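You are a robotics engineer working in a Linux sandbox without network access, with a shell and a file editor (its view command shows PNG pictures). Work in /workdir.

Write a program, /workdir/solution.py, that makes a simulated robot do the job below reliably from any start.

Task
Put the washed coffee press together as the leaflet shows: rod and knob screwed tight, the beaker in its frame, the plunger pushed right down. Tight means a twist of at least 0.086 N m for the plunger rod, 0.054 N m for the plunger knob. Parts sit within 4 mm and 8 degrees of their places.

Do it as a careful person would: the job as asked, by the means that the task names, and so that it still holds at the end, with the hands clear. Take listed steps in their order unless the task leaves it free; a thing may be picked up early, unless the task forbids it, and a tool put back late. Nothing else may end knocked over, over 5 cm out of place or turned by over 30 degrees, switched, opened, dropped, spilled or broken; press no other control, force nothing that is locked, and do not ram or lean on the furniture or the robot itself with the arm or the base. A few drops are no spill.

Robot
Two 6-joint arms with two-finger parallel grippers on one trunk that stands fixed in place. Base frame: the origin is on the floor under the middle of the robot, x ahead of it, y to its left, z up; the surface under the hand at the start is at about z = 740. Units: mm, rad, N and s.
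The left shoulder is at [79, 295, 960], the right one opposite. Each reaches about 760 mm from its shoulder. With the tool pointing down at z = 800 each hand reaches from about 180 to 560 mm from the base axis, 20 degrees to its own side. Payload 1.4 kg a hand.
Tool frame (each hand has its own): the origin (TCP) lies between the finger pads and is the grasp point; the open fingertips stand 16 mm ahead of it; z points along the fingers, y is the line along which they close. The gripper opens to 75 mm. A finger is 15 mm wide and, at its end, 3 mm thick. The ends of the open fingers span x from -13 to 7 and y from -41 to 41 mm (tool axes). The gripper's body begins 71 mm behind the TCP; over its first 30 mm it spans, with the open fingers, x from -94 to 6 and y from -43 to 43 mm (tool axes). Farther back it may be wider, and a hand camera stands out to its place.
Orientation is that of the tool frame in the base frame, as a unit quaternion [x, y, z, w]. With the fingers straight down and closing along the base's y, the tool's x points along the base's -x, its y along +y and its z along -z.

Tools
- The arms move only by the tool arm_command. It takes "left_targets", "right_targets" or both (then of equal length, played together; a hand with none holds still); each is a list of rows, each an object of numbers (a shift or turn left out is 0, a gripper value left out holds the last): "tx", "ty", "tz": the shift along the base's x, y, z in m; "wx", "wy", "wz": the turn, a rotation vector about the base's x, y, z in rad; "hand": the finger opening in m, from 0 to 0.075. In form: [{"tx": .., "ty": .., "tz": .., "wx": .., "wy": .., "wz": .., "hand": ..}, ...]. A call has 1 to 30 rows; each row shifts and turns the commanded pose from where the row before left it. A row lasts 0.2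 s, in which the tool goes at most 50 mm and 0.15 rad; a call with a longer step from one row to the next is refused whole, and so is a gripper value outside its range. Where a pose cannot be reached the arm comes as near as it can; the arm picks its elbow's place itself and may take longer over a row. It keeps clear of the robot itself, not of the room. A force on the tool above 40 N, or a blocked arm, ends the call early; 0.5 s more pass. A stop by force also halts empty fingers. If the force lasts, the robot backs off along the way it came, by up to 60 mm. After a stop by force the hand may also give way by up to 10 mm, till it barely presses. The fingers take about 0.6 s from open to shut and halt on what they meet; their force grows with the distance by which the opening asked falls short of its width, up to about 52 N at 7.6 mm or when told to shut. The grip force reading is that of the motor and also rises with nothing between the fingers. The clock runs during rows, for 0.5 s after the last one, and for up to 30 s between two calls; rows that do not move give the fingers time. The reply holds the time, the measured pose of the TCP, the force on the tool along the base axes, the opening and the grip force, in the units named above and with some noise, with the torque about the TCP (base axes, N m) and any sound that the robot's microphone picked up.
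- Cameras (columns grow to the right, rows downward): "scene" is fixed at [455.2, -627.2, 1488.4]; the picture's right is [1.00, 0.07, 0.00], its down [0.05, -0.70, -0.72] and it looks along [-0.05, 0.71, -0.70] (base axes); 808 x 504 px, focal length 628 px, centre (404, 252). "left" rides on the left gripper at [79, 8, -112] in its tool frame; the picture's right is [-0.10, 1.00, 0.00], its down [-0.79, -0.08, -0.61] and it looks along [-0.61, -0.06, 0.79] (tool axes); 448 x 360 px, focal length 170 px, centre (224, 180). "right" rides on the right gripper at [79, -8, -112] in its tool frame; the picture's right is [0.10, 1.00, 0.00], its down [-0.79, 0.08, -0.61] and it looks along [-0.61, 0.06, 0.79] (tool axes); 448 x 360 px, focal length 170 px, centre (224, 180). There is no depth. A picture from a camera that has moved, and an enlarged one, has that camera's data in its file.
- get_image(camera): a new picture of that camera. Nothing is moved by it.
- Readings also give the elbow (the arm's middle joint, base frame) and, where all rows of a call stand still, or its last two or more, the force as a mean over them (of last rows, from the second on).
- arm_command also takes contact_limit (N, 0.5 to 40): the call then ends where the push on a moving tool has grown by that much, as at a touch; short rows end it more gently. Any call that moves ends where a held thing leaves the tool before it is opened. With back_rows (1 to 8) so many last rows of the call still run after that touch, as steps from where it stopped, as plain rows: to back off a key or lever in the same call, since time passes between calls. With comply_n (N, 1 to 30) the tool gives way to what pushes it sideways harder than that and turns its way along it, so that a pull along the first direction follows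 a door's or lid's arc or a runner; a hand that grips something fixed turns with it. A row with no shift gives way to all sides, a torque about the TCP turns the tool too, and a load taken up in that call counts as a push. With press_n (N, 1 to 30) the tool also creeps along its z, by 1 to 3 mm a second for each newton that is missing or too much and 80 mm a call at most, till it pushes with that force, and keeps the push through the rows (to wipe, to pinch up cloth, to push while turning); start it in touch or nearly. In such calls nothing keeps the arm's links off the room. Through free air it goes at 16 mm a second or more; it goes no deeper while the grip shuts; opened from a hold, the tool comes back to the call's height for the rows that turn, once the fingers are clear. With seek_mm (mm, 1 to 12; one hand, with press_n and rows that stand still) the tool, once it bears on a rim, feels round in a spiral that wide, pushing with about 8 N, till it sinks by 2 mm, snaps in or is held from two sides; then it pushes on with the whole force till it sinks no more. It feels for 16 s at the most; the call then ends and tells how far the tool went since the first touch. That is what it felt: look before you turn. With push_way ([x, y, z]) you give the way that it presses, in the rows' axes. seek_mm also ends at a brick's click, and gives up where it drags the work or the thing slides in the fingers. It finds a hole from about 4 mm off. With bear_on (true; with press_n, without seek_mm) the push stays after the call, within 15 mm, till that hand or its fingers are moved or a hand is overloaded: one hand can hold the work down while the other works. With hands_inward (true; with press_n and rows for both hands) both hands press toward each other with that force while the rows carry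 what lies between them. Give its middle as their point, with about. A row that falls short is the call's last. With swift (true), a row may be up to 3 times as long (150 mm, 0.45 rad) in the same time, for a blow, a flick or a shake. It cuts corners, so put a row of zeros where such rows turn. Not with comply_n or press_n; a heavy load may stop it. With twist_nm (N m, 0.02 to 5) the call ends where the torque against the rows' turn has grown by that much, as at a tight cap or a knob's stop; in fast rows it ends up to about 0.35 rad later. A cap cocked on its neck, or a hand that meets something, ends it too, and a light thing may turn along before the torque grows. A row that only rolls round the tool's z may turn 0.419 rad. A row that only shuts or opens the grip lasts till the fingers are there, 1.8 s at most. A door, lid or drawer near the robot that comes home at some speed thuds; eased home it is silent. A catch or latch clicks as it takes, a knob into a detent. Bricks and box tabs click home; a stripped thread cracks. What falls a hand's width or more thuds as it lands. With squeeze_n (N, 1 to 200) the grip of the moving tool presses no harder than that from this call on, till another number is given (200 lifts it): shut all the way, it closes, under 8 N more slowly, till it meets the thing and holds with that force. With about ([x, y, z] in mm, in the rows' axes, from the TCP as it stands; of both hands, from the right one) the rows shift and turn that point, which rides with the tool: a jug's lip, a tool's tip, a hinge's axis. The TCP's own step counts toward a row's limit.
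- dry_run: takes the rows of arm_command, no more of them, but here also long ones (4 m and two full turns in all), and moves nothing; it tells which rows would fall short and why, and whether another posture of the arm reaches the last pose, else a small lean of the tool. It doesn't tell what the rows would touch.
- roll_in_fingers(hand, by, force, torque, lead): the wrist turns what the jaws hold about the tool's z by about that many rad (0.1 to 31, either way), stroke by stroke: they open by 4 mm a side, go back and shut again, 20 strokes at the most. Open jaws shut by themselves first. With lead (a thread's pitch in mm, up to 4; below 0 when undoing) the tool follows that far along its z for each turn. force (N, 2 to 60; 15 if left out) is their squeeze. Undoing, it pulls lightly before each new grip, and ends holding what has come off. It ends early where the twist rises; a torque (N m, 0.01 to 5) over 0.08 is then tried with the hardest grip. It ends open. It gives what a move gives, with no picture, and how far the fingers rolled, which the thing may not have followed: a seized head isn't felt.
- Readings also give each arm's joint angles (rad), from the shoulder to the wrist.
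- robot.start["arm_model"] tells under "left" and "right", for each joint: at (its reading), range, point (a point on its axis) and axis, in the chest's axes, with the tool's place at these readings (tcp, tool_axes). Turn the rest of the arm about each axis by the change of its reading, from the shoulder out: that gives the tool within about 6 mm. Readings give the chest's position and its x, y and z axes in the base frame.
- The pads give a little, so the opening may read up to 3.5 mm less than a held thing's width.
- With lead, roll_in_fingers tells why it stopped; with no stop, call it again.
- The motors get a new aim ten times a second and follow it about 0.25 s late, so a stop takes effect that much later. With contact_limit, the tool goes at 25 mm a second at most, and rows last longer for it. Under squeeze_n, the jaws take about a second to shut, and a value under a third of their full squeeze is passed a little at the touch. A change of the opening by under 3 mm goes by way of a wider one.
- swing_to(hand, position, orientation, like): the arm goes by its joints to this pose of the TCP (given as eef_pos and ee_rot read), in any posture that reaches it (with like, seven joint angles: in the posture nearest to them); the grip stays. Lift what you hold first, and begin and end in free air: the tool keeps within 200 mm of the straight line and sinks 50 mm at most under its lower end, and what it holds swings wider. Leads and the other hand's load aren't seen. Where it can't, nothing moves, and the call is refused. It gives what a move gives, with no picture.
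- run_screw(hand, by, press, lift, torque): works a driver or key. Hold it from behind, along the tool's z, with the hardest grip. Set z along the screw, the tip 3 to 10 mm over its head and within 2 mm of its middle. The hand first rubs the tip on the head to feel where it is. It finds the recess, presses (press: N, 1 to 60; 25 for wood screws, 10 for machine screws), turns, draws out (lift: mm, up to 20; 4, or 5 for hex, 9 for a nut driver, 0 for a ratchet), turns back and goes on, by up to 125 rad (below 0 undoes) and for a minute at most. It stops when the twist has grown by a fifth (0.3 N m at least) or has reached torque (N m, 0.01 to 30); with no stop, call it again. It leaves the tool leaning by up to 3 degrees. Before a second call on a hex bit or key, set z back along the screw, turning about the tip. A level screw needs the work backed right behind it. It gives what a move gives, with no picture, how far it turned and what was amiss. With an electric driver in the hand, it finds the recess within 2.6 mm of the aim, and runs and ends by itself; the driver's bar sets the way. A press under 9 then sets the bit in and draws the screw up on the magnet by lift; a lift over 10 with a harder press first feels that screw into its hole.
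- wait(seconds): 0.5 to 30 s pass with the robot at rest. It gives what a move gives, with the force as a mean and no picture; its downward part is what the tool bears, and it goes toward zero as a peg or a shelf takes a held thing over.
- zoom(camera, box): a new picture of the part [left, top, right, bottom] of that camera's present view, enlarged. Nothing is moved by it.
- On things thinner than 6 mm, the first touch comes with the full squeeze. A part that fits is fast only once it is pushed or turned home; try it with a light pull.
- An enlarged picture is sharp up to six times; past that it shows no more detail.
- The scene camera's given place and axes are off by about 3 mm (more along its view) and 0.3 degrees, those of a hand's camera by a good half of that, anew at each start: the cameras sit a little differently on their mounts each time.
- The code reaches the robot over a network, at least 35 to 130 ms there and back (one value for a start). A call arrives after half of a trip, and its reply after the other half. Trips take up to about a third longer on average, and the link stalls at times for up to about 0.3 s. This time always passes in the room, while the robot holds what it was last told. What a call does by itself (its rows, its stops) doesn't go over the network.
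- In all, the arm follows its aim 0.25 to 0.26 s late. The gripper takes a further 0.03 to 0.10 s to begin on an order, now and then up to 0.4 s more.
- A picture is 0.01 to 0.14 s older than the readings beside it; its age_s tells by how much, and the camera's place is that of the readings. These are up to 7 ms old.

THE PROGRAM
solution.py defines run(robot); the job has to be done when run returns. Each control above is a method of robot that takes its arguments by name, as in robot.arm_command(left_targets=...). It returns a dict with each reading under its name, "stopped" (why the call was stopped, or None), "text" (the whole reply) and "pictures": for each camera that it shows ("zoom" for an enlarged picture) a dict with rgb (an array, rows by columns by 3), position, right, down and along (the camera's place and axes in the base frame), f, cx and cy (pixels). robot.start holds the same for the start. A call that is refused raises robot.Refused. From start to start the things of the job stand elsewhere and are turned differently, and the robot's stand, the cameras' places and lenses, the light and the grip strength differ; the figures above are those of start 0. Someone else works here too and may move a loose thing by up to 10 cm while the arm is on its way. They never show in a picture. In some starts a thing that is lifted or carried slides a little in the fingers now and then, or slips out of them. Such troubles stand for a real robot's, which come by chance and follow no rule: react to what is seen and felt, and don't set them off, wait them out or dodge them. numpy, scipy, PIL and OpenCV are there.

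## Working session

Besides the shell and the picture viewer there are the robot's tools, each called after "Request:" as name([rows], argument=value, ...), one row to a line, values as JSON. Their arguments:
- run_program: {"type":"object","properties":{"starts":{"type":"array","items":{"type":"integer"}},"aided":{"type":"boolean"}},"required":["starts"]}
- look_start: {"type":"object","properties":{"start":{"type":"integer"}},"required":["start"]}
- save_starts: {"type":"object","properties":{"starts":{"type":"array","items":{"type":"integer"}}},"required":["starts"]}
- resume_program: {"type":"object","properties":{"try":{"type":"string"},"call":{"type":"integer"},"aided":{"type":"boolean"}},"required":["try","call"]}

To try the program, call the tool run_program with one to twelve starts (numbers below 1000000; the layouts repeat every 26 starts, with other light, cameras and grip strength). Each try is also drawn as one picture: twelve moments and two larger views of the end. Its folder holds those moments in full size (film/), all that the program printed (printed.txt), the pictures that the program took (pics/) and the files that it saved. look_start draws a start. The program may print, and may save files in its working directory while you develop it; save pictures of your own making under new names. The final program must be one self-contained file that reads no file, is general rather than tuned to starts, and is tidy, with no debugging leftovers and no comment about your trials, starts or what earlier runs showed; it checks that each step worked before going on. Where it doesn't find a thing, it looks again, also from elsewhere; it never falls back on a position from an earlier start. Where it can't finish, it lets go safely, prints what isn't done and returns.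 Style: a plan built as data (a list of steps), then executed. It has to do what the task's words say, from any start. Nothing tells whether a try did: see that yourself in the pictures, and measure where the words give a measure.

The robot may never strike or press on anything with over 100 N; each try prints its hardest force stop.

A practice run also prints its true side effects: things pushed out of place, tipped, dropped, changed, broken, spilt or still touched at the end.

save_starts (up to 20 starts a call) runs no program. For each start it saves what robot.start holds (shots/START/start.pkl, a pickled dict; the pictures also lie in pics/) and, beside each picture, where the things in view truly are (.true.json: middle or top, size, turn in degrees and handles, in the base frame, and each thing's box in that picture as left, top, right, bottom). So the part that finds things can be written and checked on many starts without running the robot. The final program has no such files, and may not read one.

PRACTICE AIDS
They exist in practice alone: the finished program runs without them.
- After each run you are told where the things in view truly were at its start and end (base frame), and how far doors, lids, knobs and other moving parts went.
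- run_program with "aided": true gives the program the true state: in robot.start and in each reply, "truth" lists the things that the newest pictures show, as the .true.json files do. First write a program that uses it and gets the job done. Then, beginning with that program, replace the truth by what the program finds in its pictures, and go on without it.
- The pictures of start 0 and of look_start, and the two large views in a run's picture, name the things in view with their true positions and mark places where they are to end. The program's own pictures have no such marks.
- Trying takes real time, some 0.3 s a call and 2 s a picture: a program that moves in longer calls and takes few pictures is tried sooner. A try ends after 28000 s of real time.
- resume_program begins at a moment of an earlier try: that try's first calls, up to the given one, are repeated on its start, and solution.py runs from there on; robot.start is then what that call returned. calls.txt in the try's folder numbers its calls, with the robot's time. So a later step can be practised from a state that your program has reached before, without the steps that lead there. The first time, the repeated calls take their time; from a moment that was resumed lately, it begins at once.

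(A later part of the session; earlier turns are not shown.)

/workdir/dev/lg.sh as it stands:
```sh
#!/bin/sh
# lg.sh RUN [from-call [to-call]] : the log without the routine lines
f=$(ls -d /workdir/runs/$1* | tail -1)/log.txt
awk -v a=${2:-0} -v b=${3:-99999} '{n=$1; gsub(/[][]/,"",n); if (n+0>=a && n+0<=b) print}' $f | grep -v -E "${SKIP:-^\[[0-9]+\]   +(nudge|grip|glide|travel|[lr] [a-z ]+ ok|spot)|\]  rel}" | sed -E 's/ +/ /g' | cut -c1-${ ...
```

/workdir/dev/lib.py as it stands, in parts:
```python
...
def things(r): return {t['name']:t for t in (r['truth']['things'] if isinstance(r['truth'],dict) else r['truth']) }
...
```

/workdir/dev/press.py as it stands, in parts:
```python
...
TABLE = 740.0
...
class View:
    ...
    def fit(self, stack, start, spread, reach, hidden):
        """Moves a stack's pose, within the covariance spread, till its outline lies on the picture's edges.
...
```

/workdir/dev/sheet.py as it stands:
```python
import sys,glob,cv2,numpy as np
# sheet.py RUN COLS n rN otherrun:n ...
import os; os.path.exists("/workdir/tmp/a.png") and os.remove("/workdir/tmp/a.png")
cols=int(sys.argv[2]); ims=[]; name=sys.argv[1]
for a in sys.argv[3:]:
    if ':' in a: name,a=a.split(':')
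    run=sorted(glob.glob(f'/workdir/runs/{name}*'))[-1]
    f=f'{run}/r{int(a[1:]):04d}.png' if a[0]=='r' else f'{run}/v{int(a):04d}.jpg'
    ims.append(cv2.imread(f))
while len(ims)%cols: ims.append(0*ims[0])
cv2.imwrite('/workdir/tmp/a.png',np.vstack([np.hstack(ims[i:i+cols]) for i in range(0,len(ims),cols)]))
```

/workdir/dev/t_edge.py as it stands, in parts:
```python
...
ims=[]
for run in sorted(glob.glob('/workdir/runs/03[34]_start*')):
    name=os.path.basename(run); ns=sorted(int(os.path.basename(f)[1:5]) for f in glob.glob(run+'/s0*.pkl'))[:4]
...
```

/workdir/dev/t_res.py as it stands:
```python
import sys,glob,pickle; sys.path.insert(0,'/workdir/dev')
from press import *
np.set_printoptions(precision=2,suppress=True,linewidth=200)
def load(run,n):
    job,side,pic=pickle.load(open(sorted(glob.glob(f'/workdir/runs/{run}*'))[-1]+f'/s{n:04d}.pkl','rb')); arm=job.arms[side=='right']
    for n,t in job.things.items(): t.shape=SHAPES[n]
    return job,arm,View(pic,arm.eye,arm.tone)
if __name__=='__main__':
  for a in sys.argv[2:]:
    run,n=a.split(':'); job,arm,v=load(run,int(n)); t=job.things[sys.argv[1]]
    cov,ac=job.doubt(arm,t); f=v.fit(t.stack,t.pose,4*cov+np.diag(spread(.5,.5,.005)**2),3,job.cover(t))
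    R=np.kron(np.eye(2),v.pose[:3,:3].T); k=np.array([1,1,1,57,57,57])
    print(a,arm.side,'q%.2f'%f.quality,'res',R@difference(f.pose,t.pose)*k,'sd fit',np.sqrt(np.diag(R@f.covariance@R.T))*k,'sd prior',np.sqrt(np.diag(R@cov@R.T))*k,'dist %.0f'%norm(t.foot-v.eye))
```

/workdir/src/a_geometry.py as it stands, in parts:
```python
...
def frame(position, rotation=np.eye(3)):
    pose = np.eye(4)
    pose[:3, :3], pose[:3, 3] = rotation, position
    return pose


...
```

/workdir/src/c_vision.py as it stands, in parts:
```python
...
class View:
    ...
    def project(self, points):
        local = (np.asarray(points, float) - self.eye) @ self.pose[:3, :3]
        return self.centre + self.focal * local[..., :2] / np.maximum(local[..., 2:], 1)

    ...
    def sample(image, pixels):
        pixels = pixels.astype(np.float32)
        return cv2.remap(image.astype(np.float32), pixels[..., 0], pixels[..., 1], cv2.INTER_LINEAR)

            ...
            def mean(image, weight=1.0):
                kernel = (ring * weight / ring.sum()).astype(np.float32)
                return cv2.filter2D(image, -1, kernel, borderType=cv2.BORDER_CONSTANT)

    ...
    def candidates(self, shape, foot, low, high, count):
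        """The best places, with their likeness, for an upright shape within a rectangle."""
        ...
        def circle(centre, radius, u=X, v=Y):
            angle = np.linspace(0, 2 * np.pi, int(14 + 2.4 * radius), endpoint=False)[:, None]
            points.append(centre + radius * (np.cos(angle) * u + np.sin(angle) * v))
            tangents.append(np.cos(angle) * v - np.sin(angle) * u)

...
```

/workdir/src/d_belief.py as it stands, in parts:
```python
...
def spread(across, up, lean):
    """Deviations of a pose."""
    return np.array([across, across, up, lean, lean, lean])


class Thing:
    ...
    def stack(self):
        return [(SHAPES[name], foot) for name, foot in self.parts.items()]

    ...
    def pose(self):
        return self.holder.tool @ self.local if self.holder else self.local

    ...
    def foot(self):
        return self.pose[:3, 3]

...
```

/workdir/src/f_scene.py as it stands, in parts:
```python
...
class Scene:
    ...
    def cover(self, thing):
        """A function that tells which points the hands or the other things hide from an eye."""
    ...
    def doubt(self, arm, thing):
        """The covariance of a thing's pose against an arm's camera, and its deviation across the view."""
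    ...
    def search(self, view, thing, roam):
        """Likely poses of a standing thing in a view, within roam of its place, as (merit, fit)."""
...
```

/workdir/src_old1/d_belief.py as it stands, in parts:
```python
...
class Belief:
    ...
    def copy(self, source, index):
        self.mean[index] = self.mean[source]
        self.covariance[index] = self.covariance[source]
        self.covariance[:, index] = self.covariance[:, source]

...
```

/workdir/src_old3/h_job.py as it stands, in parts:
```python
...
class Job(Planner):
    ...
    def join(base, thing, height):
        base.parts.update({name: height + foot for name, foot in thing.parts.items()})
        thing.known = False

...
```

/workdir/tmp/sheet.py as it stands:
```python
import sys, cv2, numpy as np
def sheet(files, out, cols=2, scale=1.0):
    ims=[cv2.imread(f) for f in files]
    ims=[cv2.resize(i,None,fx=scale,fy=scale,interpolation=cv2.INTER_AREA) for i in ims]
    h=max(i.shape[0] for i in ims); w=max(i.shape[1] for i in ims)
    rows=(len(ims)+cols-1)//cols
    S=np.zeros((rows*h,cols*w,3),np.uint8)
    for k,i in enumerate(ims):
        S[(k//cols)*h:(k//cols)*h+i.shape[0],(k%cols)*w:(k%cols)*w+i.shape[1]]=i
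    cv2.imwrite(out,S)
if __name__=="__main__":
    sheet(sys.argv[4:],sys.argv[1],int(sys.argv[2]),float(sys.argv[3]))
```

View /workdir/tmp/a.png

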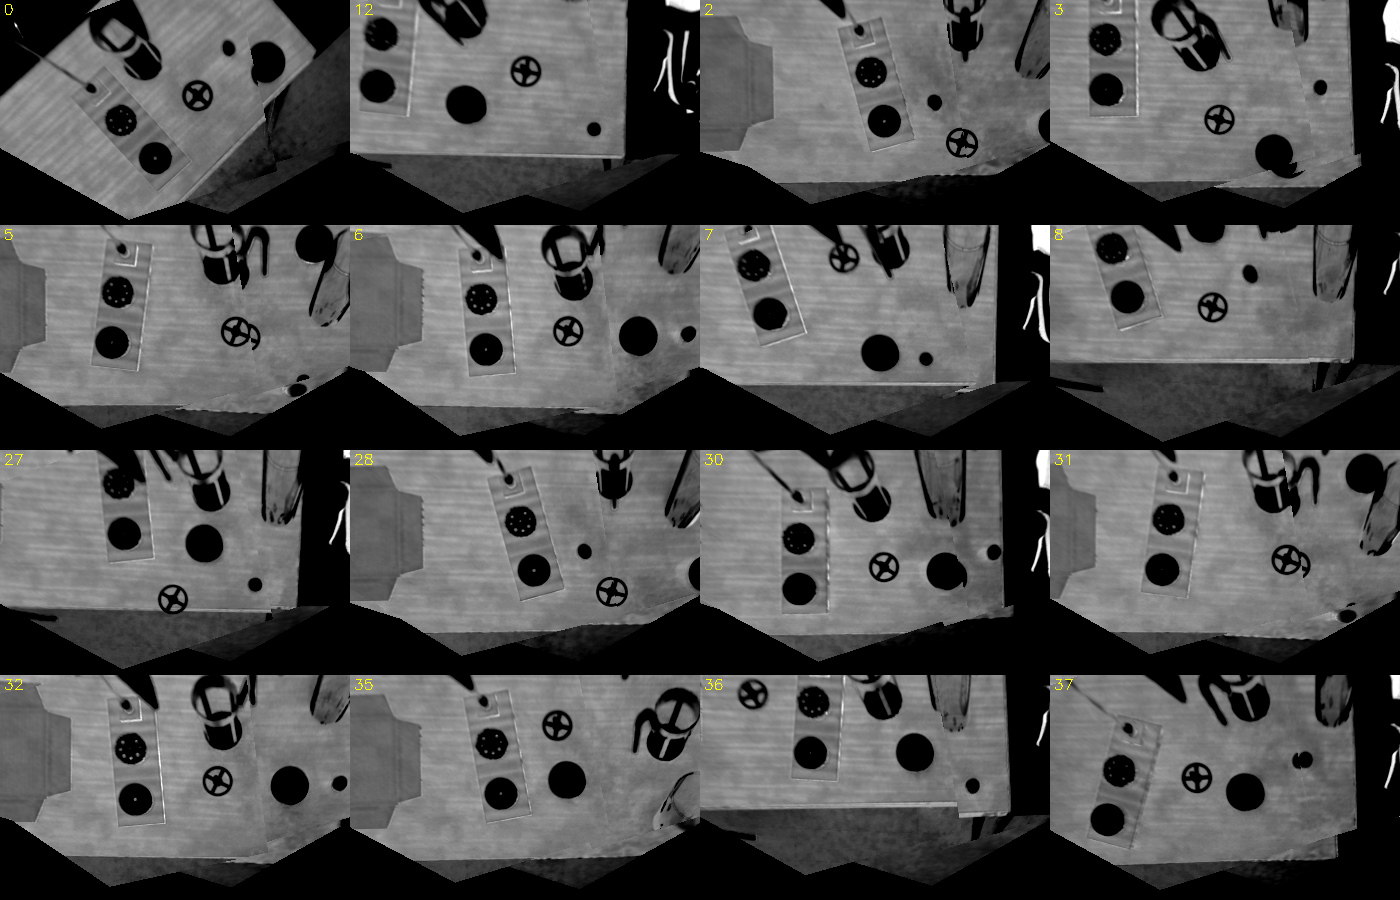

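```bash
cd /workdir; n=$(grep "STEP 10" runs/034_start30/log.txt | sed -E 's/^\[([0-9]+)\].*/\1/'); SKIP='nudge|spot|grip' W=130 dev/lg.sh 034_start30 $n 600 | grep -v -E "(lid|knob|cross|mesh|spring|rod) (ok|NO)"
```

```text
[475] r beaker ok q0.48 n218 s2.5 sd1.6 [-0. 0.3 0. ]
[475] r plunge ok q0.63 n90 s1.7 sd0.9 [ 0. -0.1 0.1]
[475] level plunger True 1.5 [ 462.2 -146.4]
[475] STEP 10 stand the beaker in its frame t 944.2 00:32:26
[475] grasp beaker right tilt 1.22 [ 20.9 30.7 150.1 -70.7 0. 0. ]
[479] travel r [ 402.9 -169. 817.2] miss [ 0. -0.6 -1.5 0.3 0.2 -0.4]
[481] r beaker ok q0.55 n295 s3.0 sd2.5 [0.3 0.9 0. ]
[482] glide r miss [ 0. -0.1 0.8 0.2 0.3 -0.2]
[483] r beaker ok q0.50 n244 s1.9 sd1.2 [0. 0.3 0. ]
[484] glide r miss [ 0.5 0.1 -2.4 -0. 0.4 -0.1]
[489] glide r miss [-0.7 -0.9 -1.7 -0.2 0.4 -0.2]
[491] travel r [479.6 5.4 920.6] miss [-1. 2. 0.2 0.6 -0.5 0.5]
[492] r beaker ok q0.40 n97 s2.0 sd2.1 [-0.9 -0.2 2.5]
[492] r frame NO q0.26 n98 s-1.0 sd2.1 
[494] travel l [365.6 124.7 991.9] miss [-2. -0.7 -1.3 0.1 0.4 -0.3]
[495] l frame ok q0.52 n214 s0.7 sd2.4 [ 0. -0. -0.]
[496] l frame ok q0.41 n153 s0.8 sd0.3 [ 0.1 -0.1 -0. ]
[496] l beaker NO q0.28 n80 s-1.0 sd2.1 
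[497] r frame NO q0.20 n105 s-1.0 sd2.1 
[497] r beaker ok q0.37 n74 s2.6 sd1.0 [-1. -0.4 0.5]
[497] rel [-1.6 -3.5 32.7] lean [ 0.4 -0.3]
[498] glide r miss [ 1.8 2.6 4.6 0.4 -0.7 0.3]
[499] l frame NO q0.15 n99 s-1.0 sd0.2 
[499] l beaker ok q0.44 n83 s4.3 sd1.9 [-5.6 -2.9 -5.4]
[500] r frame NO q0.23 n56 s-1.0 sd1.4 
[500] r beaker ok q0.38 n80 s1.6 sd0.7 [ 0. 0.1 -0. ]
[501] l frame ok q0.56 n156 s3.0 sd3.0 [-7.5 -5.1 0. ]
[501] l beaker NO q0.26 n270 s-1.0 sd0.9 
[502] r frame NO q0.42 n85 s13.8 sd1.4 
[502] r beaker ok q0.43 n117 s1.3 sd0.6 [-0.1 0.1 0. ]
[502] rel [ 1.1 1.1 -1.1] lean [ 1.4 -2.9]
[503] glide r miss [ 1.5 3.5 6. 0.7 -0.5 0. ]
[504] l frame NO q0.51 n99 s8.2 sd0.4 
[504] l beaker NO q0.52 n74 s4.8 sd1.4 
[505] r frame ok q0.43 n96 s3.5 sd1.7 [ 0. 0.2 -0. ]
[505] r beaker ok q0.35 n81 s0.5 sd0.5 [-0. 0. 0.]
[505] rel [ 2. -0.6 7.3] lean [0.3 0. ]
[511] l frame NO q0.50 n102 s6.8 sd0.4 
[511] l beaker ok q0.39 n91 s4.0 sd1.2 [-2.9 -1.9 -3.1]
[512] r frame NO q0.38 n95 s8.2 sd1.1 
[512] r beaker ok q0.39 n80 s0.5 sd0.4 [0. 0. 0.]
[513] l frame ok q0.57 n158 s1.6 sd3.0 [-3. -2.6 -0. ]
[513] l beaker NO q0.21 n308 s-1.0 sd0.7 
[514] r frame ok q0.41 n95 s3.2 sd1.1 [-0.1 -0.2 -0. ]
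[514] r beaker ok q0.44 n115 s0.7 sd0.4 [-0. 0. -0.]
[514] rel [1.9 2.7 5.7] lean [ 0.7 -1. ]
[516] l frame ok q0.52 n98 s1.4 sd0.4 [-0.2 -0.2 -0. ]
[516] l beaker ok q0.42 n90 s4.4 sd0.8 [-1.9 0.6 -2.2]
[517] r frame NO q0.40 n87 s11.1 sd0.8 
[517] r beaker ok q0.37 n79 s1.1 sd0.4 [-0. 0. -0.]
[517] rel [-0.7 1.5 1.3] lean [ 1.4 -1.9]
[518] glide r miss [ 1.7 0.4 4.2 0.5 -0.3 -0.1]
[519] l frame ok q0.53 n99 s2.5 sd0.3 [-0.2 -0.3 -0. ]
[519] l beaker ok q0.39 n86 s1.3 sd1.3 [ 0.3 -0.9 0. ]
[520] r frame NO q0.45 n94 s7.0 sd1.1 
[520] r beaker ok q0.38 n80 s0.7 sd0.3 [ 0. -0. -0.]
[520] rel [ 0.6 -0. 4.7] lean [ 0.5 -0.3]
[524] l frame ok q0.53 n100 s3.3 sd0.2 [ 0.2 -0.2 0. ]
[524] l beaker ok q0.40 n88 s2.8 sd1.0 [-1.2 0.5 -1.5]
[525] r frame NO q0.34 n95 s8.7 sd1.1 
[525] r beaker ok q0.37 n79 s0.5 sd0.3 [ 0. 0. -0.]
[525] rel [-0.3 1.9 4.4] lean [ 0.5 -0.3]
[532] l frame ok q0.51 n101 s3.8 sd0.2 [0.2 0. 0. ]
[532] l beaker ok q0.39 n90 s3.0 sd1.3 [-2. 1.4 -2. ]
[533] r frame NO q0.28 n95 s-1.0 sd1.1 
[533] r beaker ok q0.39 n79 s0.6 sd0.3 [ 0. -0. 0.]
[533] rel [-0.6 3.1 4.3] lean [ 0.3 -0.3]
[535] l frame NO q0.43 n103 s9.5 sd0.2 
[535] l beaker NO q0.50 n90 s6.5 sd0.9 
[536] r frame NO q0.30 n93 s-1.0 sd1.3 
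[536] r beaker ok q0.36 n79 s2.1 sd0.3 [-0. -0. 0.]
[537] l frame ok q0.57 n166 s2.1 sd3.0 [ 1. -1.4 0. ]
[537] l beaker NO q0.23 n307 s-1.0 sd0.9 
[538] r frame ok q0.37 n95 s2.2 sd1.4 [ 0. -0.2 -0. ]
[538] r beaker ok q0.42 n116 s0.5 sd0.3 [-0. 0. -0.]
[538] rel [-0.7 3.8 5.4] lean [ 0.3 -0.1]
[544] l frame NO q0.30 n104 s-1.0 sd0.4 
[544] l beaker ok q0.49 n91 s4.4 sd0.9 [-1.9 0.9 -2.3]
[545] r frame NO q0.32 n88 s-1.0 sd0.8 
[545] r beaker ok q0.36 n79 s1.2 sd0.3 [-0. 0. -0.]
[546] l frame ok q0.55 n165 s3.2 sd3.0 [ 1.2 -1.9 0. ]
[546] l beaker NO q0.25 n306 s-1.0 sd0.4 
[547] r frame NO q0.34 n93 s6.2 sd0.9 
[547] r beaker ok q0.43 n117 s0.5 sd0.3 [-0. 0. -0.]
[547] rel [-2. 4. 3.4] lean [ 0.7 -0.3]
[553] l frame NO q0.31 n106 s-1.0 sd0.4 
[553] l beaker ok q0.48 n93 s4.2 sd1.3 [-2.6 1.8 -2.7]
[554] r frame NO q0.26 n85 s-1.0 sd1.1 
[554] r beaker ok q0.38 n79 s1.5 sd0.3 [-0. 0. -0.]
[555] l frame ok q0.60 n162 s3.2 sd3.0 [ 1.1 -2.8 0. ]
[555] l beaker NO q0.23 n309 s-1.0 sd0.4 
[556] r frame NO q0.37 n86 s6.6 sd1.1 
[556] r beaker ok q0.44 n115 s0.5 sd0.2 [-0. 0. -0.]
[556] rel [-2.8 5.5 2.2] lean [ 1. -0.3]
[557] glide r miss [ 1.3 1.4 3.2 0.2 -0.4 -0.1]
[558] l frame NO q0.33 n109 s10.0 sd0.4 
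[558] l beaker ok q0.46 n92 s1.0 sd1.1 [-0.2 0.1 -0.3]
[559] r frame NO q0.27 n94 s-1.0 sd1.2 
[559] r beaker ok q0.40 n79 s1.6 sd0.2 [-0. 0. -0.]
[560] l frame ok q0.56 n170 s3.4 sd3.0 [ 0.9 -2.9 0. ]
[560] l beaker NO q0.23 n306 s-1.0 sd0.4 
[561] r frame NO q0.32 n95 s-1.0 sd1.2 
[561] r beaker ok q0.42 n115 s0.7 sd0.2 [ 0. 0. -0.]
[561] rel [-0.8 3. 5.4] lean [ 0.2 -0.4]
[567] TROUBLE could not line the beaker up ['_run_code', '<module>', 'stack', 'insert', 'dip', 'align']
[567] RECOVER
[571] glide r miss [ 2.7 1.8 5.1 0.3 -0.6 0. ]
[572] glide r miss [ 0.3 1.7 4.5 0.3 -0.3 -0. ]
[573] glide r miss [ 1.7 2.2 6. 0.5 -0.8 0.1]
[576] travel l [ 310. 140. 1010.] miss [ 1.8 -1. 0.8 0. -0.2 -0.4]
[577] l frame ok q0.69 n181 s3.1 sd2.3 [-0.1 -0.4 0. ]
[578] l frame NO - sd0.3 
[581] travel r [474. -13.8 918.3] miss [ 0.4 1.5 4. 0.9 -0.5 0.2]
[582] r beaker ok q0.42 n118 s0.7 sd0.2 [ 0. -0. -0.]
[582] r frame NO q0.25 n102 s-1.0 sd1.9 
[584] travel l [363.3 109.3 991.9] miss [ 0.2 -0.5 -1.3 0.2 -0.1 -0.2]
[585] l frame ok q0.37 n206 s4.4 sd2.4 [-0.1 -0.3 0. ]
[586] l frame ok q0.46 n147 s2.3 sd0.4 [0. 0. 0.]
[586] l beaker NO q0.27 n83 s-1.0 sd1.6 
[587] r frame NO q0.23 n104 s-1.0 sd1.9 
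[587] r beaker ok q0.35 n71 s1.2 sd0.2 [-0. 0. -0.]
[587] rel [-0.9 -2.6 25.9] lean [ 0.9 -0.5]
[588] glide r miss [ 0.5 0. 0. 0.5 -0.5 -0.1]
[589] l frame NO q0.17 n104 s-1.0 sd0.2 
[589] l beaker NO q0.39 n93 s5.4 sd1.6 
[590] r frame NO q0.26 n90 s-1.0 sd1.9 
[590] r beaker ok q0.39 n79 s1.2 sd0.2 [-0. 0. -0.]
[591] l frame ok q0.32 n163 s3.0 sd3.0 [4. 2.4 0. ]
[591] l beaker NO q0.24 n309 s-1.0 sd1.6 
[592] r frame ok q0.36 n87 s1.6 sd1.9 [-0. -0.1 0. ]
[592] r beaker ok q0.43 n119 s0.5 sd0.2 [ 0. 0. -0.]
[592] rel [-4.3 -2.5 6.9] lean [ 0.7 -0.7]
[593] glide r miss [ 1.8 1.8 1.8 0.5 -0.4 0.1]
[594] l frame NO q0.15 n103 s-1.0 sd0.4 
[594] l beaker NO q0.41 n91 s5.9 sd0.9 
[595] r frame NO q0.26 n76 s-1.0 sd1.0 
[595] r beaker ok q0.38 n79 s1.7 sd0.2 [-0. 0. -0.]
[596] l frame NO q0.26 n160 s-1.0 sd3.0 
[596] l beaker NO q0.24 n309 s-1.0 sd0.9 
[597] r frame NO q0.30 n72 s-1.0 sd3.1 
[597] r beaker ok q0.42 n117 s0.7 sd0.2 [-0. 0. -0.]
[598] l frame NO q0.27 n162 s-1.0 sd4.3 
[598] l beaker NO q0.24 n309 s-1.0 sd0.9 
[599] r frame NO q0.30 n73 s-1.0 sd4.3 
[599] r beaker ok q0.43 n120 s0.8 sd0.2 [-0. 0. -0.]
[599] TROUBLE lost sight of the frame ['stack', 'insert', 'dip', 'align', 'watch']
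[599] RECOVER
```

```bash
cd /workdir; python3 dev/sheet.py 034_start30 3 483 492 495 496 497 499 501 504 505
```

```text
(no output)
```

View /workdir/tmp/a.png

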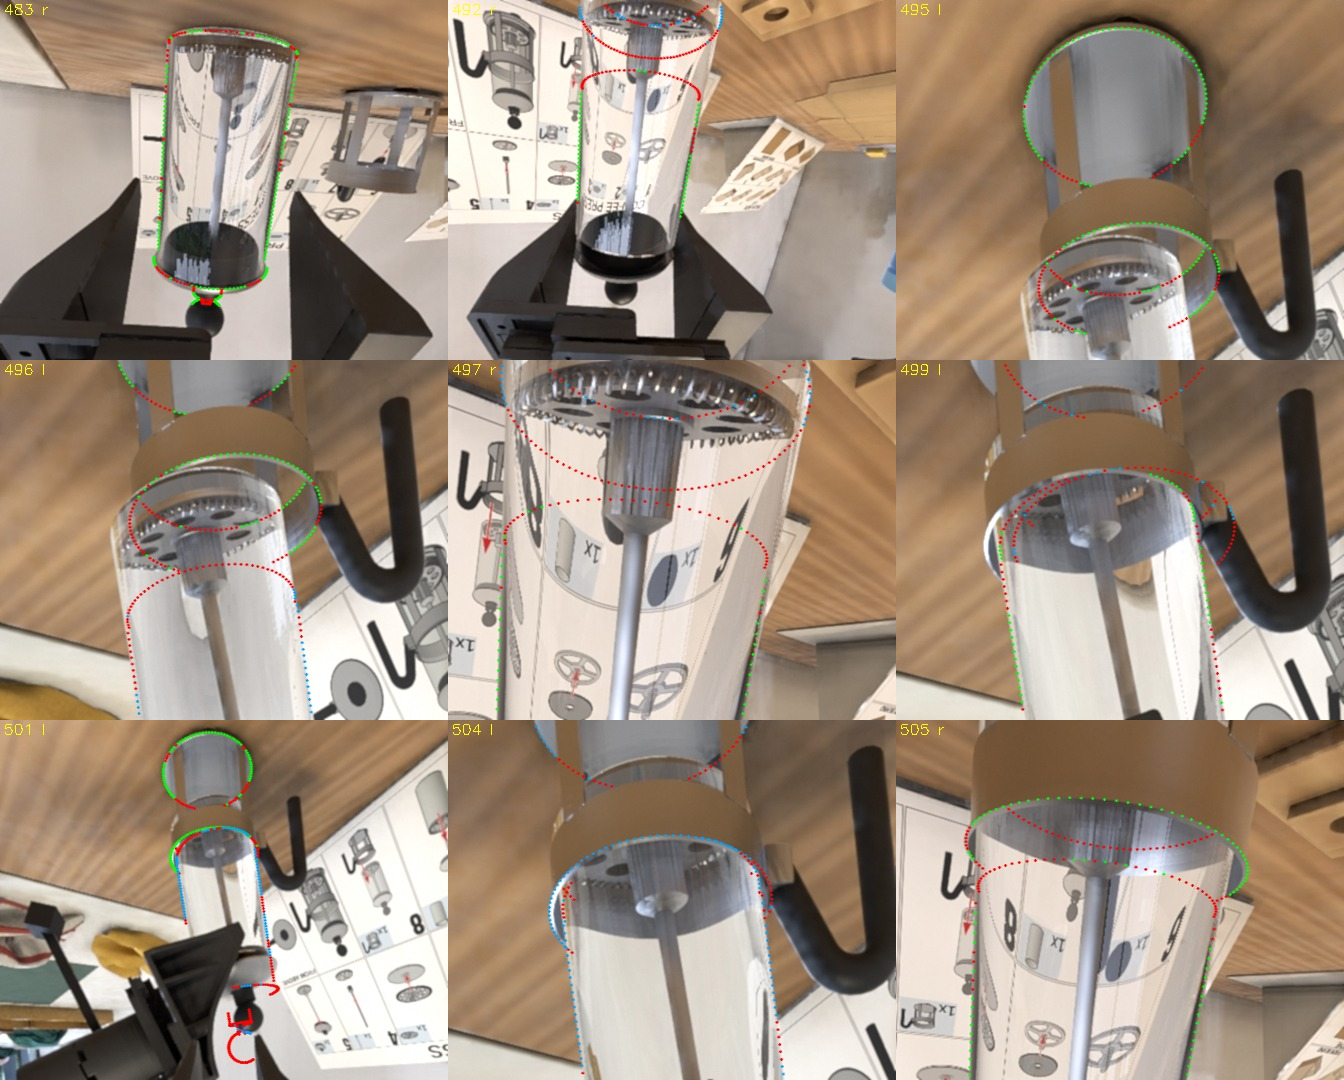

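```bash
cd /workdir; SKIP='nudge|spot|grip' W=130 dev/lg.sh 034_start32 516 615 | grep -v -E "(lid|knob|cross|mesh|spring|rod) (ok|NO)" | awk 'NR<14 || NR>24' | cut -c1-90
```

```text
[516] r beaker NO q0.24 n207 s-1.0 sd3.3 
[516] r plunge ok q0.69 n95 s4.2 sd3.4 [10.7 -1. -2.2]
[516] level plunger True 0.8 [ 449.8 -322.7]
[516] STEP 10 stand the beaker in its frame t 1018.0 00:33:31
[516] grasp beaker left tilt 1.22 [-58. 76.6 45.8 -12.3 -0. -0. ]
[519] travel l [ 416.1 -268.9 817.1] miss [-2.2 -3.8 4. -0.5 -0.4 -0.5]
[521] l beaker NO q0.50 n285 s5.4 sd3.1 
[521] RELOCATE beaker
[522] TROUBLE the beaker is not where it was ['<module>', 'stack', 'insert', 'present', 'p
[522] RECOVER
[525] glide l miss [-0.3 0.5 -1.3 0.4 0.3 0. ]
[526] glide l miss [-1.1 0.9 -4.1 0.7 0.5 -0. ]
[527] glide l miss [-0.3 0.9 -0.6 0.5 0.3 0. ]
[542] l frame ok q0.72 n241 s1.4 sd2.8 [-0.1 0.1 -0. ]
[542] l beaker ok q0.55 n371 s2.1 sd1.2 [ 0.5 -0.1 -0.1]
[543] l frame NO - sd0.2 
[543] l beaker NO - sd0.4 
[546] travel r [ 340. -200. 1010.] miss [ 0.2 0.2 -1. 0.3 -0.1 0. ]
[547] r frame ok q0.69 n83 s0.6 sd2.3 [ 0. 0. -0.]
[547] r beaker ok q0.49 n316 s1.8 sd1.0 [ 0.1 -0.3 -0. ]
[548] r frame ok q0.73 n223 s1.0 sd0.5 [ 0.1 0. -0. ]
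[548] r beaker NO - sd0.3 
[551] travel l [ 480. 130. 1080.] miss [-0. 0.3 2.5 0.1 -0.1 -0.1]
[552] l frame ok q0.65 n236 s1.2 sd2.5 [-0. 0. -0.]
[552] l beaker ok q0.46 n317 s2.2 sd1.2 [ 0.1 -0.2 -0. ]
[553] l frame NO - sd0.2 
[553] l beaker NO - sd0.3 
[556] travel r [ 480. -130. 1080.] miss [-0.4 0. 0.4 -0. -0. -0.2]
[557] r frame ok q0.47 n28 s1.2 sd2.3 [ 0. 0.1 -0. ]
[557] r beaker NO - sd1.2 
[558] r frame ok q0.75 n67 s1.2 sd1.2 [ 0. 0. -0.]
[558] r beaker NO - sd1.2 
[561] travel l [ 320. 260. 1000.] miss [-0.4 -0.5 0.1 0.1 -0.1 -0.3]
[562] l frame ok q0.76 n118 s1.7 sd3.1 [-0.2 0.3 -0. ]
[562] l beaker NO - sd1.1 
[563] l frame NO - sd0.3 
[563] l beaker NO - sd1.0 
[566] travel r [ 320. -260. 1000.] miss [-0.5 -0. 0.9 -0. -0. -0. ]
[567] r frame NO - sd2.3 
[567] r beaker ok q0.59 n374 s0.7 sd1.9 [ 0. -0.1 -0. ]
[568] r frame ok q0.72 n223 s0.8 sd1.1 [-0. -0. -0.]
[568] r beaker ok q0.68 n117 s1.0 sd0.2 [ 0.1 -0. -0. ]
[568] grasp beaker left tilt 1.22 [-57.5 78.2 42.4 -10.6 -0. -0. ]
[572] travel l [ 422.5 -269.6 817. ] miss [ 4.1 1. 3.6 -0.4 -0. 0.6]
[574] l beaker ok q0.51 n280 s4.3 sd2.6 [ 0.5 -1.2 -0.1]
[575] glide l miss [-0.8 -0.3 -1. 0.2 0.3 -0.1]
[576] l beaker ok q0.49 n245 s2.6 sd2.1 [ 0.2 -0.6 -0. ]
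[577] glide l miss [-1.1 -0.5 0.2 0.2 0.3 -0.1]
[580] glide l miss [ 2.4 -2.6 13.9 -1.5 -0.8 0.1]
[583] travel l [ 468.8 -102.1 920.1] miss [ 2.5 -3. 10.1 -1.3 -1.2 -0.1]
[584] l beaker ok q0.58 n120 s0.8 sd2.1 [ 0.1 0.2 -0.2]
[584] l frame ok q0.60 n91 s1.6 sd2.2 [ 0. 0. -0.]
[586] travel r [ 358.4 -225.8 993.5] miss [-0. 1.4 1.7 0.5 -0.3 0.4]
[587] r frame ok q0.64 n202 s1.9 sd2.2 [-0. -0. -0.]
[588] r frame ok q0.61 n127 s1.3 sd0.3 [ 0.1 0. -0. ]
[588] r beaker ok q0.55 n79 s1.7 sd1.6 [ 1.1 -0.9 -0. ]
[589] l frame ok q0.62 n93 s1.1 sd0.3 [ 0. 0. -0.]
[589] l beaker ok q0.60 n71 s1.4 sd0.5 [-0.1 0.2 -0.1]
[589] rel [-4.5 3.1 19.9] lean [-2. -2.5]
[590] glide l miss [ 0.4 -2.1 2.5 -0.8 -0.7 -0.2]
[591] r frame ok q0.65 n102 s1.3 sd0.2 [ 0.1 0. -0. ]
[591] r beaker ok q0.64 n93 s4.3 sd1.6 [-2. -2.4 -3.2]
[592] l frame NO q0.63 n81 s9.2 sd1.4 
[592] l beaker ok q0.62 n80 s1.6 sd0.5 [-0.1 0. 0. ]
[592] rel [-2.1 -0.6 3.2] lean [-0.9 -0.9]
[599] r frame ok q0.66 n102 s1.5 sd0.2 [ 0. 0. -0.]
[599] r beaker ok q0.66 n89 s2.1 sd1.4 [-0.6 -0.5 -1.2]
[600] l frame NO q0.44 n98 s9.4 sd1.4 
[600] l beaker ok q0.58 n80 s1.4 sd0.4 [-0.1 -0. 0. ]
[600] rel [ 0.3 -1. 5.3] lean [-0.6 -0.4]
[600] aligned 5.3
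[602] r frame ok q0.69 n101 s1.4 sd2.0 [-0.4 1.1 -0. ]
[602] r beaker ok q0.48 n67 s4.1 sd2.8 [1.8 0.8 3.4]
[603] l frame ok q0.69 n58 s1.3 sd1.4 [ 0.2 0.1 -0. ]
[603] l beaker ok q0.52 n53 s1.5 sd1.0 [-0.2 0. 0.1]
[603] rel [-0.5 0.9 -3.9] lean [-1. -0.4]
[604] wiggle
[605] r frame NO q0.15 n95 s-1.0 sd2.0 
[605] r beaker ok q0.50 n102 s3.1 sd2.9 [-1.3 -0.9 -2.7]
[606] l frame NO - sd2.3 
[606] l beaker ok q0.44 n103 s0.8 sd0.9 [-0.1 0. -0. ]
[606] rel [-16.5 17.6 -37.2] lean [-5.5 -5. ]
[607] glide l miss [-0.2 -2.2 4.4 -0.4 -0.4 -0.1]
[608] r frame NO q0.14 n100 s-1.0 sd2.0 
[608] r beaker ok q0.52 n92 s2.3 sd1.3 [-0.9 -0.6 -1.4]
[609] l frame NO - sd2.4 
[609] l beaker ok q0.46 n95 s1.2 sd0.6 [-0. -0. 0.1]
[610] r frame NO q0.17 n154 s-1.0 sd3.6 
[610] r beaker NO q0.50 n297 s4.7 sd0.5 
[611] l frame NO q0.28 n70 s-1.0 sd3.8 
[611] l beaker ok q0.49 n102 s1.7 sd0.5 [ 0. 0.2 -0.1]
[612] r frame NO q0.36 n139 s-1.0 sd4.7 
[612] r beaker ok q0.51 n297 s4.5 sd0.5 [ 1.5 1.9 -1.9]
[613] l frame NO q0.30 n69 s-1.0 sd4.8 
[613] l beaker ok q0.50 n120 s1.7 sd0.4 [-0. 0.1 -0. ]
[613] TROUBLE lost sight of the frame ['stack', 'insert', 'dip', 'align', 'watch']
[613] RECOVER
[615] glide l miss [-0.5 -0.6 1.4 -0.3 -0.3 0. ]
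```

```bash
cd /workdir/dev; cat > t_sp.py <<'E'
from t_res import *
for n in (522,542,547,552,567,568):
    job,arm,v=load('034_start32',n); t=job.things['beaker']; shape,rise=t.face
    c=list(v.candidates(shape,TABLE+rise,t.foot[:2]-130,t.foot[:2]+130,3))
    print(n,t.parts,t.foot,[(round(l,2),p[:2].round()) for l,p in c],[(round(m,2),round(f.quality,2)) for m,f in job.search(v,t,130)])
    for h,i,o,look,poor,good in shape.marks:
        a=np.linspace(0,6.28,60)[None]; r=np.linspace(i,o,5)[:,None]; P=t.foot+np.stack([r*np.cos(a),r*np.sin(a),0*r*a+rise+h],-1)
        m=v.sample(v.grey if look in('grey','wood') else v.dark,v.project(P)).mean(); print('    ',look,round(1-m if look in('wood','lit') else m,2),poor,good,end='')
    print()
E
python3 t_sp.py; cd ..; python3 dev/sheet.py 034_start32 3 522 542 547 552 567 568
```

```text
522 {'beaker': 0.0, 'lid': 106.0, 'rod': 10.0, 'knob': 151.0} [ 449.76 -322.73  739.99] [] []
     grey 1.0 0.45 0.8     wood 0.0 0.45 0.9     dark 0.17 0.4 0.85     lit 0.51 0.5 0.9
542 {'beaker': 0.0, 'lid': 106.0, 'rod': 10.0, 'knob': 151.0} [ 455.45 -322.81  740.03] [] []
     grey 1.0 0.45 0.8     wood 0.23 0.45 0.9     dark 0.91 0.4 0.85     lit 0.88 0.5 0.9
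547 {'beaker': 0.0, 'lid': 106.0, 'rod': 10.0, 'knob': 151.0} [ 456.01 -322.81  739.95] [(0.69, array([ 454., -319.]))] [(np.float64(0.6), np.float64(0.54))]
     grey 1.0 0.45 0.8     wood 0.54 0.45 0.9     dark 0.97 0.4 0.85     lit 0.84 0.5 0.9
552 {'beaker': 0.0, 'lid': 106.0, 'rod': 10.0, 'knob': 151.0} [ 456.23 -323.06  739.91] [(0.8, array([ 460., -317.]))] [(np.float64(0.6), np.float64(0.47))]
     grey 0.88 0.45 0.8     wood 0.74 0.45 0.9     dark 0.96 0.4 0.85     lit 0.87 0.5 0.9
567 {'beaker': 0.0, 'lid': 106.0, 'rod': 10.0, 'knob': 151.0} [ 456.36 -322.88  739.89] [(0.76, array([ 455., -319.]))] [(np.float64(0.72), np.float64(0.59))]
     grey 1.0 0.45 0.8     wood 0.59 0.45 0.9     dark 0.98 0.4 0.85     lit 0.85 0.5 0.9
568 {'beaker': 0.0, 'lid': 106.0, 'rod': 10.0, 'knob': 151.0} [ 456.4  -322.98  739.89] [] []
     grey 0.41 0.45 0.8     wood 0.97 0.45 0.9     dark 0.01 0.4 0.85     lit 0.97 0.5 0.9
```

View /workdir/tmp/a.png

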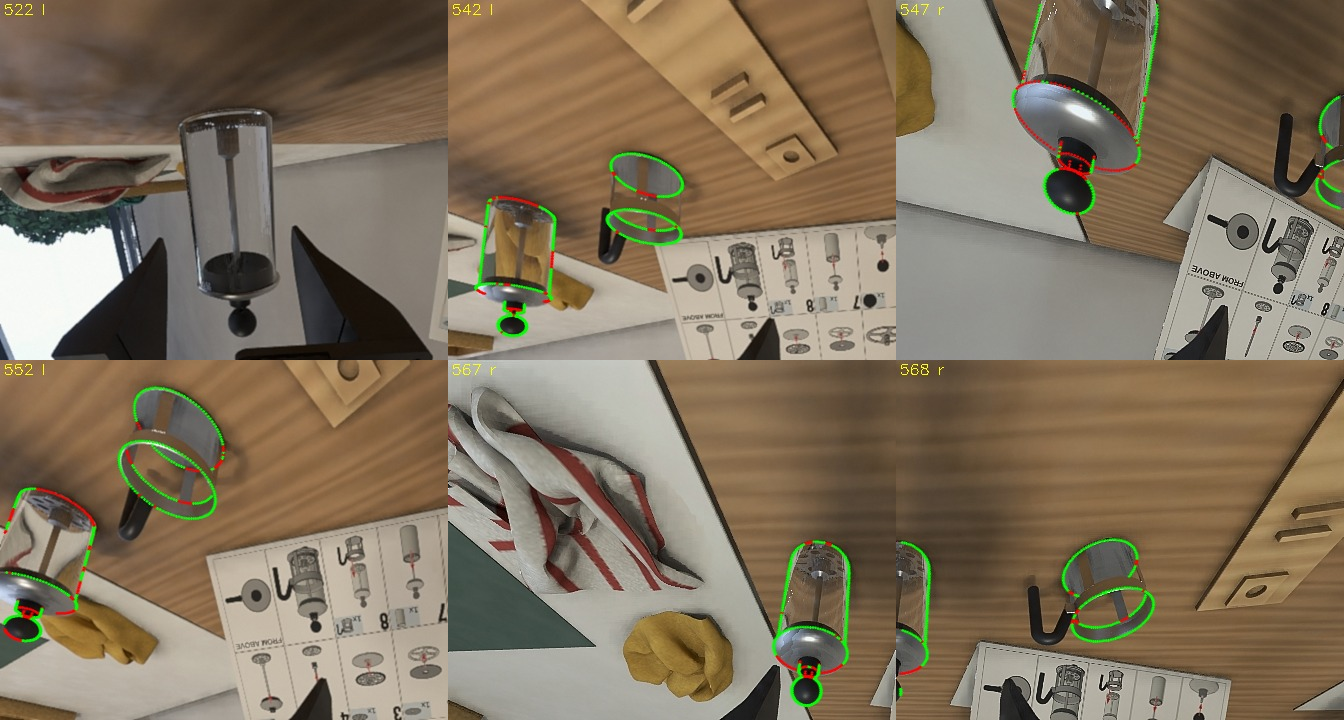

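```bash
cd /workdir/dev; cat > t_slip.py <<'E'
from t_res import *
import re,os
def test(name,n):
    job,arm,v=load(name,n); t=next(a.held for a in job.arms if a.held)
    hidden=job.cover(t); cov=4*job.doubt(arm,t)[0]+np.diag(spread(1,2,.01)**2)
    fits=[v.fit(t.stack,t.pose@frame(-Z*d),cov,3,hidden) for d in range(0,45,5)]
    print(name,n,t.name[:6],'own' if arm.held else 'wat','f%.0f'%v.focal,' '.join('%.2f/%-3.0f'%(f.quality,(t.foot-f.pose[:3,3])@t.axis) if f else '   -    ' for f in fits))
for n in (492,495,496,497,501,502,513,585,586,591,596): test('034_start30',n)
for run in sorted(glob.glob('/workdir/runs/03[34]_start*')):
    name=os.path.basename(run); L=open(run+'/log.txt').read()
    if 'STEP 10' not in L or name=='034_start30': continue
    L=L[L.index('STEP 10'):]; m=re.search(r'\[(\d+)\]  rel',L); n=int(m.group(1))
    test(name,n-1)
    if os.path.exists(f'{run}/s{n-4:04d}.pkl'): pass
E
python3 t_slip.py
```

```text
034_start30 492 beaker own f218 0.41/-3  0.38/2   0.39/15  0.38/15  0.32/18  0.31/26  0.33/30  0.31/30  0.27/39 
034_start30 495 beaker wat f718    -     0.11/10  0.19/13  0.24/17  0.37/26  0.41/29  0.24/31     -        -    
034_start30 496 beaker wat f762 0.27/2   0.31/8   0.33/11  0.39/15  0.40/22  0.35/27  0.16/28  0.20/40  0.17/38 
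034_start30 497 beaker own f479 0.37/-1  0.36/4   0.35/9   0.35/17  0.39/22  0.36/24  0.47/30  0.42/36  0.39/40 
034_start30 501 beaker wat f344 0.27/-0  0.26/-0  0.23/6   0.24/19  0.24/19  0.27/26  0.27/32  0.25/32  0.25/41 
034_start30 502 beaker own f219 0.40/-0  0.35/6   0.35/10  0.39/20  0.43/17  0.33/28  0.31/28  0.34/33  0.28/35 
034_start30 513 beaker wat f338 0.21/3   0.26/4   0.26/4   0.22/12  0.21/21  0.24/28  0.28/31  0.24/36  0.28/40 
034_start30 585 beaker wat f713 0.20/4   0.22/8   0.24/10  0.32/16  0.27/20  0.55/28  0.47/28  0.29/36  0.29/37 
034_start30 586 beaker wat f823 0.26/3   0.30/8   0.33/11  0.35/15  0.40/18  0.44/29  0.47/30  0.45/30  0.42/35 
034_start30 591 beaker wat f330 0.20/-1  0.21/4   0.21/4   0.22/13  0.21/19  0.22/28  0.21/30  0.25/38  0.19/38 
034_start30 596 beaker wat f334 0.23/3   0.23/3   0.22/6   0.23/12  0.17/21  0.22/26  0.24/30  0.24/37  0.19/37 
033_start0 655 beaker wat f845 0.48/1   0.58/4   0.59/6   0.32/16  0.29/22  0.28/23  0.36/31  0.38/35  0.37/37 
033_start12 580 beaker wat f320 0.21/4   0.18/4   0.25/10  0.18/17  0.18/17  0.14/27  0.15/31  0.18/37  0.17/41 
033_start2 595 beaker wat f668 0.33/3   0.51/6   0.28/6   0.22/20  0.19/21  0.34/31  0.40/32  0.38/32  0.28/45 
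033_start3 510 beaker wat f864 0.50/0   0.54/1   0.29/6   0.26/20  0.25/21  0.25/21  0.17/33  0.21/37  0.19/39 
033_start5 523 beaker wat f842 0.56/1   0.56/1   0.34/9   0.29/18  0.29/19  0.24/20  0.33/31  0.38/37  0.38/37 
033_start6 513 beaker wat f862 0.49/2   0.65/5   0.65/5   0.37/17  0.36/19  0.37/21  0.40/36  0.40/36  0.38/37 
033_start7 531 beaker wat f836 0.57/-1  0.57/-1  0.33/7   0.29/14  0.27/24  0.19/30  0.13/33  0.14/39  0.16/43 
033_start8 502 beaker wat f784 0.55/-1  0.39/3   0.36/12  0.35/15  0.34/26  0.30/27  0.28/28  0.31/42  0.28/44 
034_start28 606 beaker wat f690 0.37/2   0.52/7   0.34/5   0.18/19  0.30/22  0.25/25  0.26/32  0.20/37  0.18/41 
034_start31 610 beaker wat f850 0.52/-2  0.50/-1  0.29/8   0.22/22  0.30/24  0.22/27  0.22/31  0.24/35  0.24/42 
034_start32 588 beaker wat f884 0.55/0   0.57/5   0.54/5   0.38/22  0.28/23  0.36/24  0.37/30  0.38/37  0.38/37 
034_start35 582 beaker wat f866 0.55/-1  0.40/4   0.37/8   0.34/11  0.35/22  0.34/24  0.34/26  0.34/33  0.33/42 
034_start36 510 beaker wat f868 0.16/1   0.18/4   0.15/6   0.15/15  0.28/26  0.26/27  0.25/27  0.19/41  0.17/41 
034_start37 524 beaker wat f835 0.28/-1  0.40/5   0.26/4   0.21/18  0.19/20  0.16/29  0.12/30  0.19/36  0.18/41 
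```

```bash
cd /workdir/dev; cat > t_slip2.py <<'E'
from t_res import *
import re,os
ims=[]
def test(name,n,ds):
    job,arm,v=load(name,n); t=next(a.held for a in job.arms if a.held)
    hidden=job.cover(t); cov=4*job.doubt(arm,t)[0]+np.diag(spread(1,2,.01)**2)
    for d in ds:
        f=v.fit(t.stack,t.pose@frame(-Z*d),cov,3,hidden); im=v.rgb.copy()
        for u,w in zip(v.project(f.points),f.weights): cv2.circle(im,tuple(np.round(u*4).astype(int).tolist()),3,(0,255,0) if w>.4 else (255,0,0),-1,cv2.LINE_AA,2)
        cv2.putText(im,f'{name[4:]} {n} d{d} {(t.foot-f.pose[:3,3])@t.axis:.0f} q{f.quality:.2f} S{f.weights.sum():.0f}',(3,14),0,.5,(255,255,0)); ims.append(im[...,::-1])
test('034_start30',492,(25,30)); test('034_start30',582,(30,)); test('034_start36',506,(0,25)); test('034_start36',510,(0,)); test('034_start28',602,(0,)); test('034_start28',606,(5,)); test('034_start32',584,(0,))
cv2.imwrite('/workdir/tmp/a.png',np.vstack([np.hstack(ims[i:i+3]) for i in range(0,9,3)]))
E
python3 t_slip2.py; SKIP='nudge|spot|grip' W=100 ./lg.sh 034_start36 503 526
```

```text
[503] glide r miss [ 2.6 0.5 5.3 0.3 -1. -0. ]
[505] travel r [532.4 -13.8 920.6] miss [ 3.9 -0.2 7. 0.8 -1.4 -0.3]
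[506] r beaker ok q0.52 n123 s1.5 sd2.1 [-0.4 -1.2 -1. ]
[506] r frame ok q0.60 n84 s1.5 sd2.2 [ 0.2 0.3 -0. ]
[508] travel l [440.9 123.5 992.3] miss [ 0.8 -1. 0.3 -0.1 -0.6 -0.6]
[509] l frame ok q0.72 n204 s0.8 sd2.4 [ 0. -0. -0.]
[510] l frame ok q0.70 n141 s0.9 sd0.2 [ 0. -0. -0.]
[510] l beaker NO q0.47 n81 s8.2 sd1.5 
[511] r frame ok q0.65 n87 s2.0 sd0.4 [ 0.1 0.1 -0. ]
[511] r beaker ok q0.44 n72 s1.5 sd0.6 [-0.8 -0.5 -0.1]
[511] rel [-7. -2.2 23.6] lean [ 0.9 -1.5]
[512] glide r miss [ 1. 1.9 3.6 0.4 -0.6 0.1]
[513] l frame ok q0.71 n102 s1.0 sd0.2 [ 0. -0. -0.]
[513] l beaker NO q0.62 n90 s5.6 sd1.6 
[514] r frame ok q0.66 n78 s1.1 sd1.7 [ 0.1 0.2 -0. ]
[514] r beaker ok q0.54 n85 s2.0 sd0.5 [-0.5 -0.2 0.1]
[514] rel [-0.4 -1.2 6.7] lean [ 0.5 -0.8]
[516] l frame ok q0.75 n105 s1.3 sd0.2 [ 0. -0. -0.]
[516] l beaker NO q0.57 n86 s5.7 sd1.2 
[517] r frame ok q0.62 n102 s0.8 sd1.1 [ 0.1 0.1 -0. ]
[517] r beaker ok q0.47 n80 s1.9 sd0.5 [-0.4 -0.1 0. ]
[517] rel [ 1.5 1.3 10.4] lean [ 0.1 -0.3]
[521] l frame ok q0.74 n108 s1.8 sd0.1 [ 0. -0. -0.]
[521] l beaker NO q0.58 n88 s6.4 sd1.1 
[522] r frame ok q0.66 n102 s0.7 sd0.9 [ 0.1 0.1 -0. ]
[522] r beaker ok q0.46 n77 s0.8 sd0.5 [-0.1 -0. -0. ]
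[522] rel [ 2.1 1.3 11.2] lean [-0. -0.3]
[522] aligned 11.2
[524] l frame ok q0.40 n100 s3.5 sd2.0 [-1. -1.4 -0. ]
[524] l beaker ok q0.50 n65 s3.7 sd2.9 [-2.2 -2. -1. ]
[525] r frame NO q0.50 n57 s5.4 sd1.2 
[525] r beaker NO q0.53 n80 s6.4 sd1.0 
[525] rel [-2.1 -2.1 -8.9] lean [0.4 0.2]
[525] inserted
[526] slid to 7.3 3.4
```

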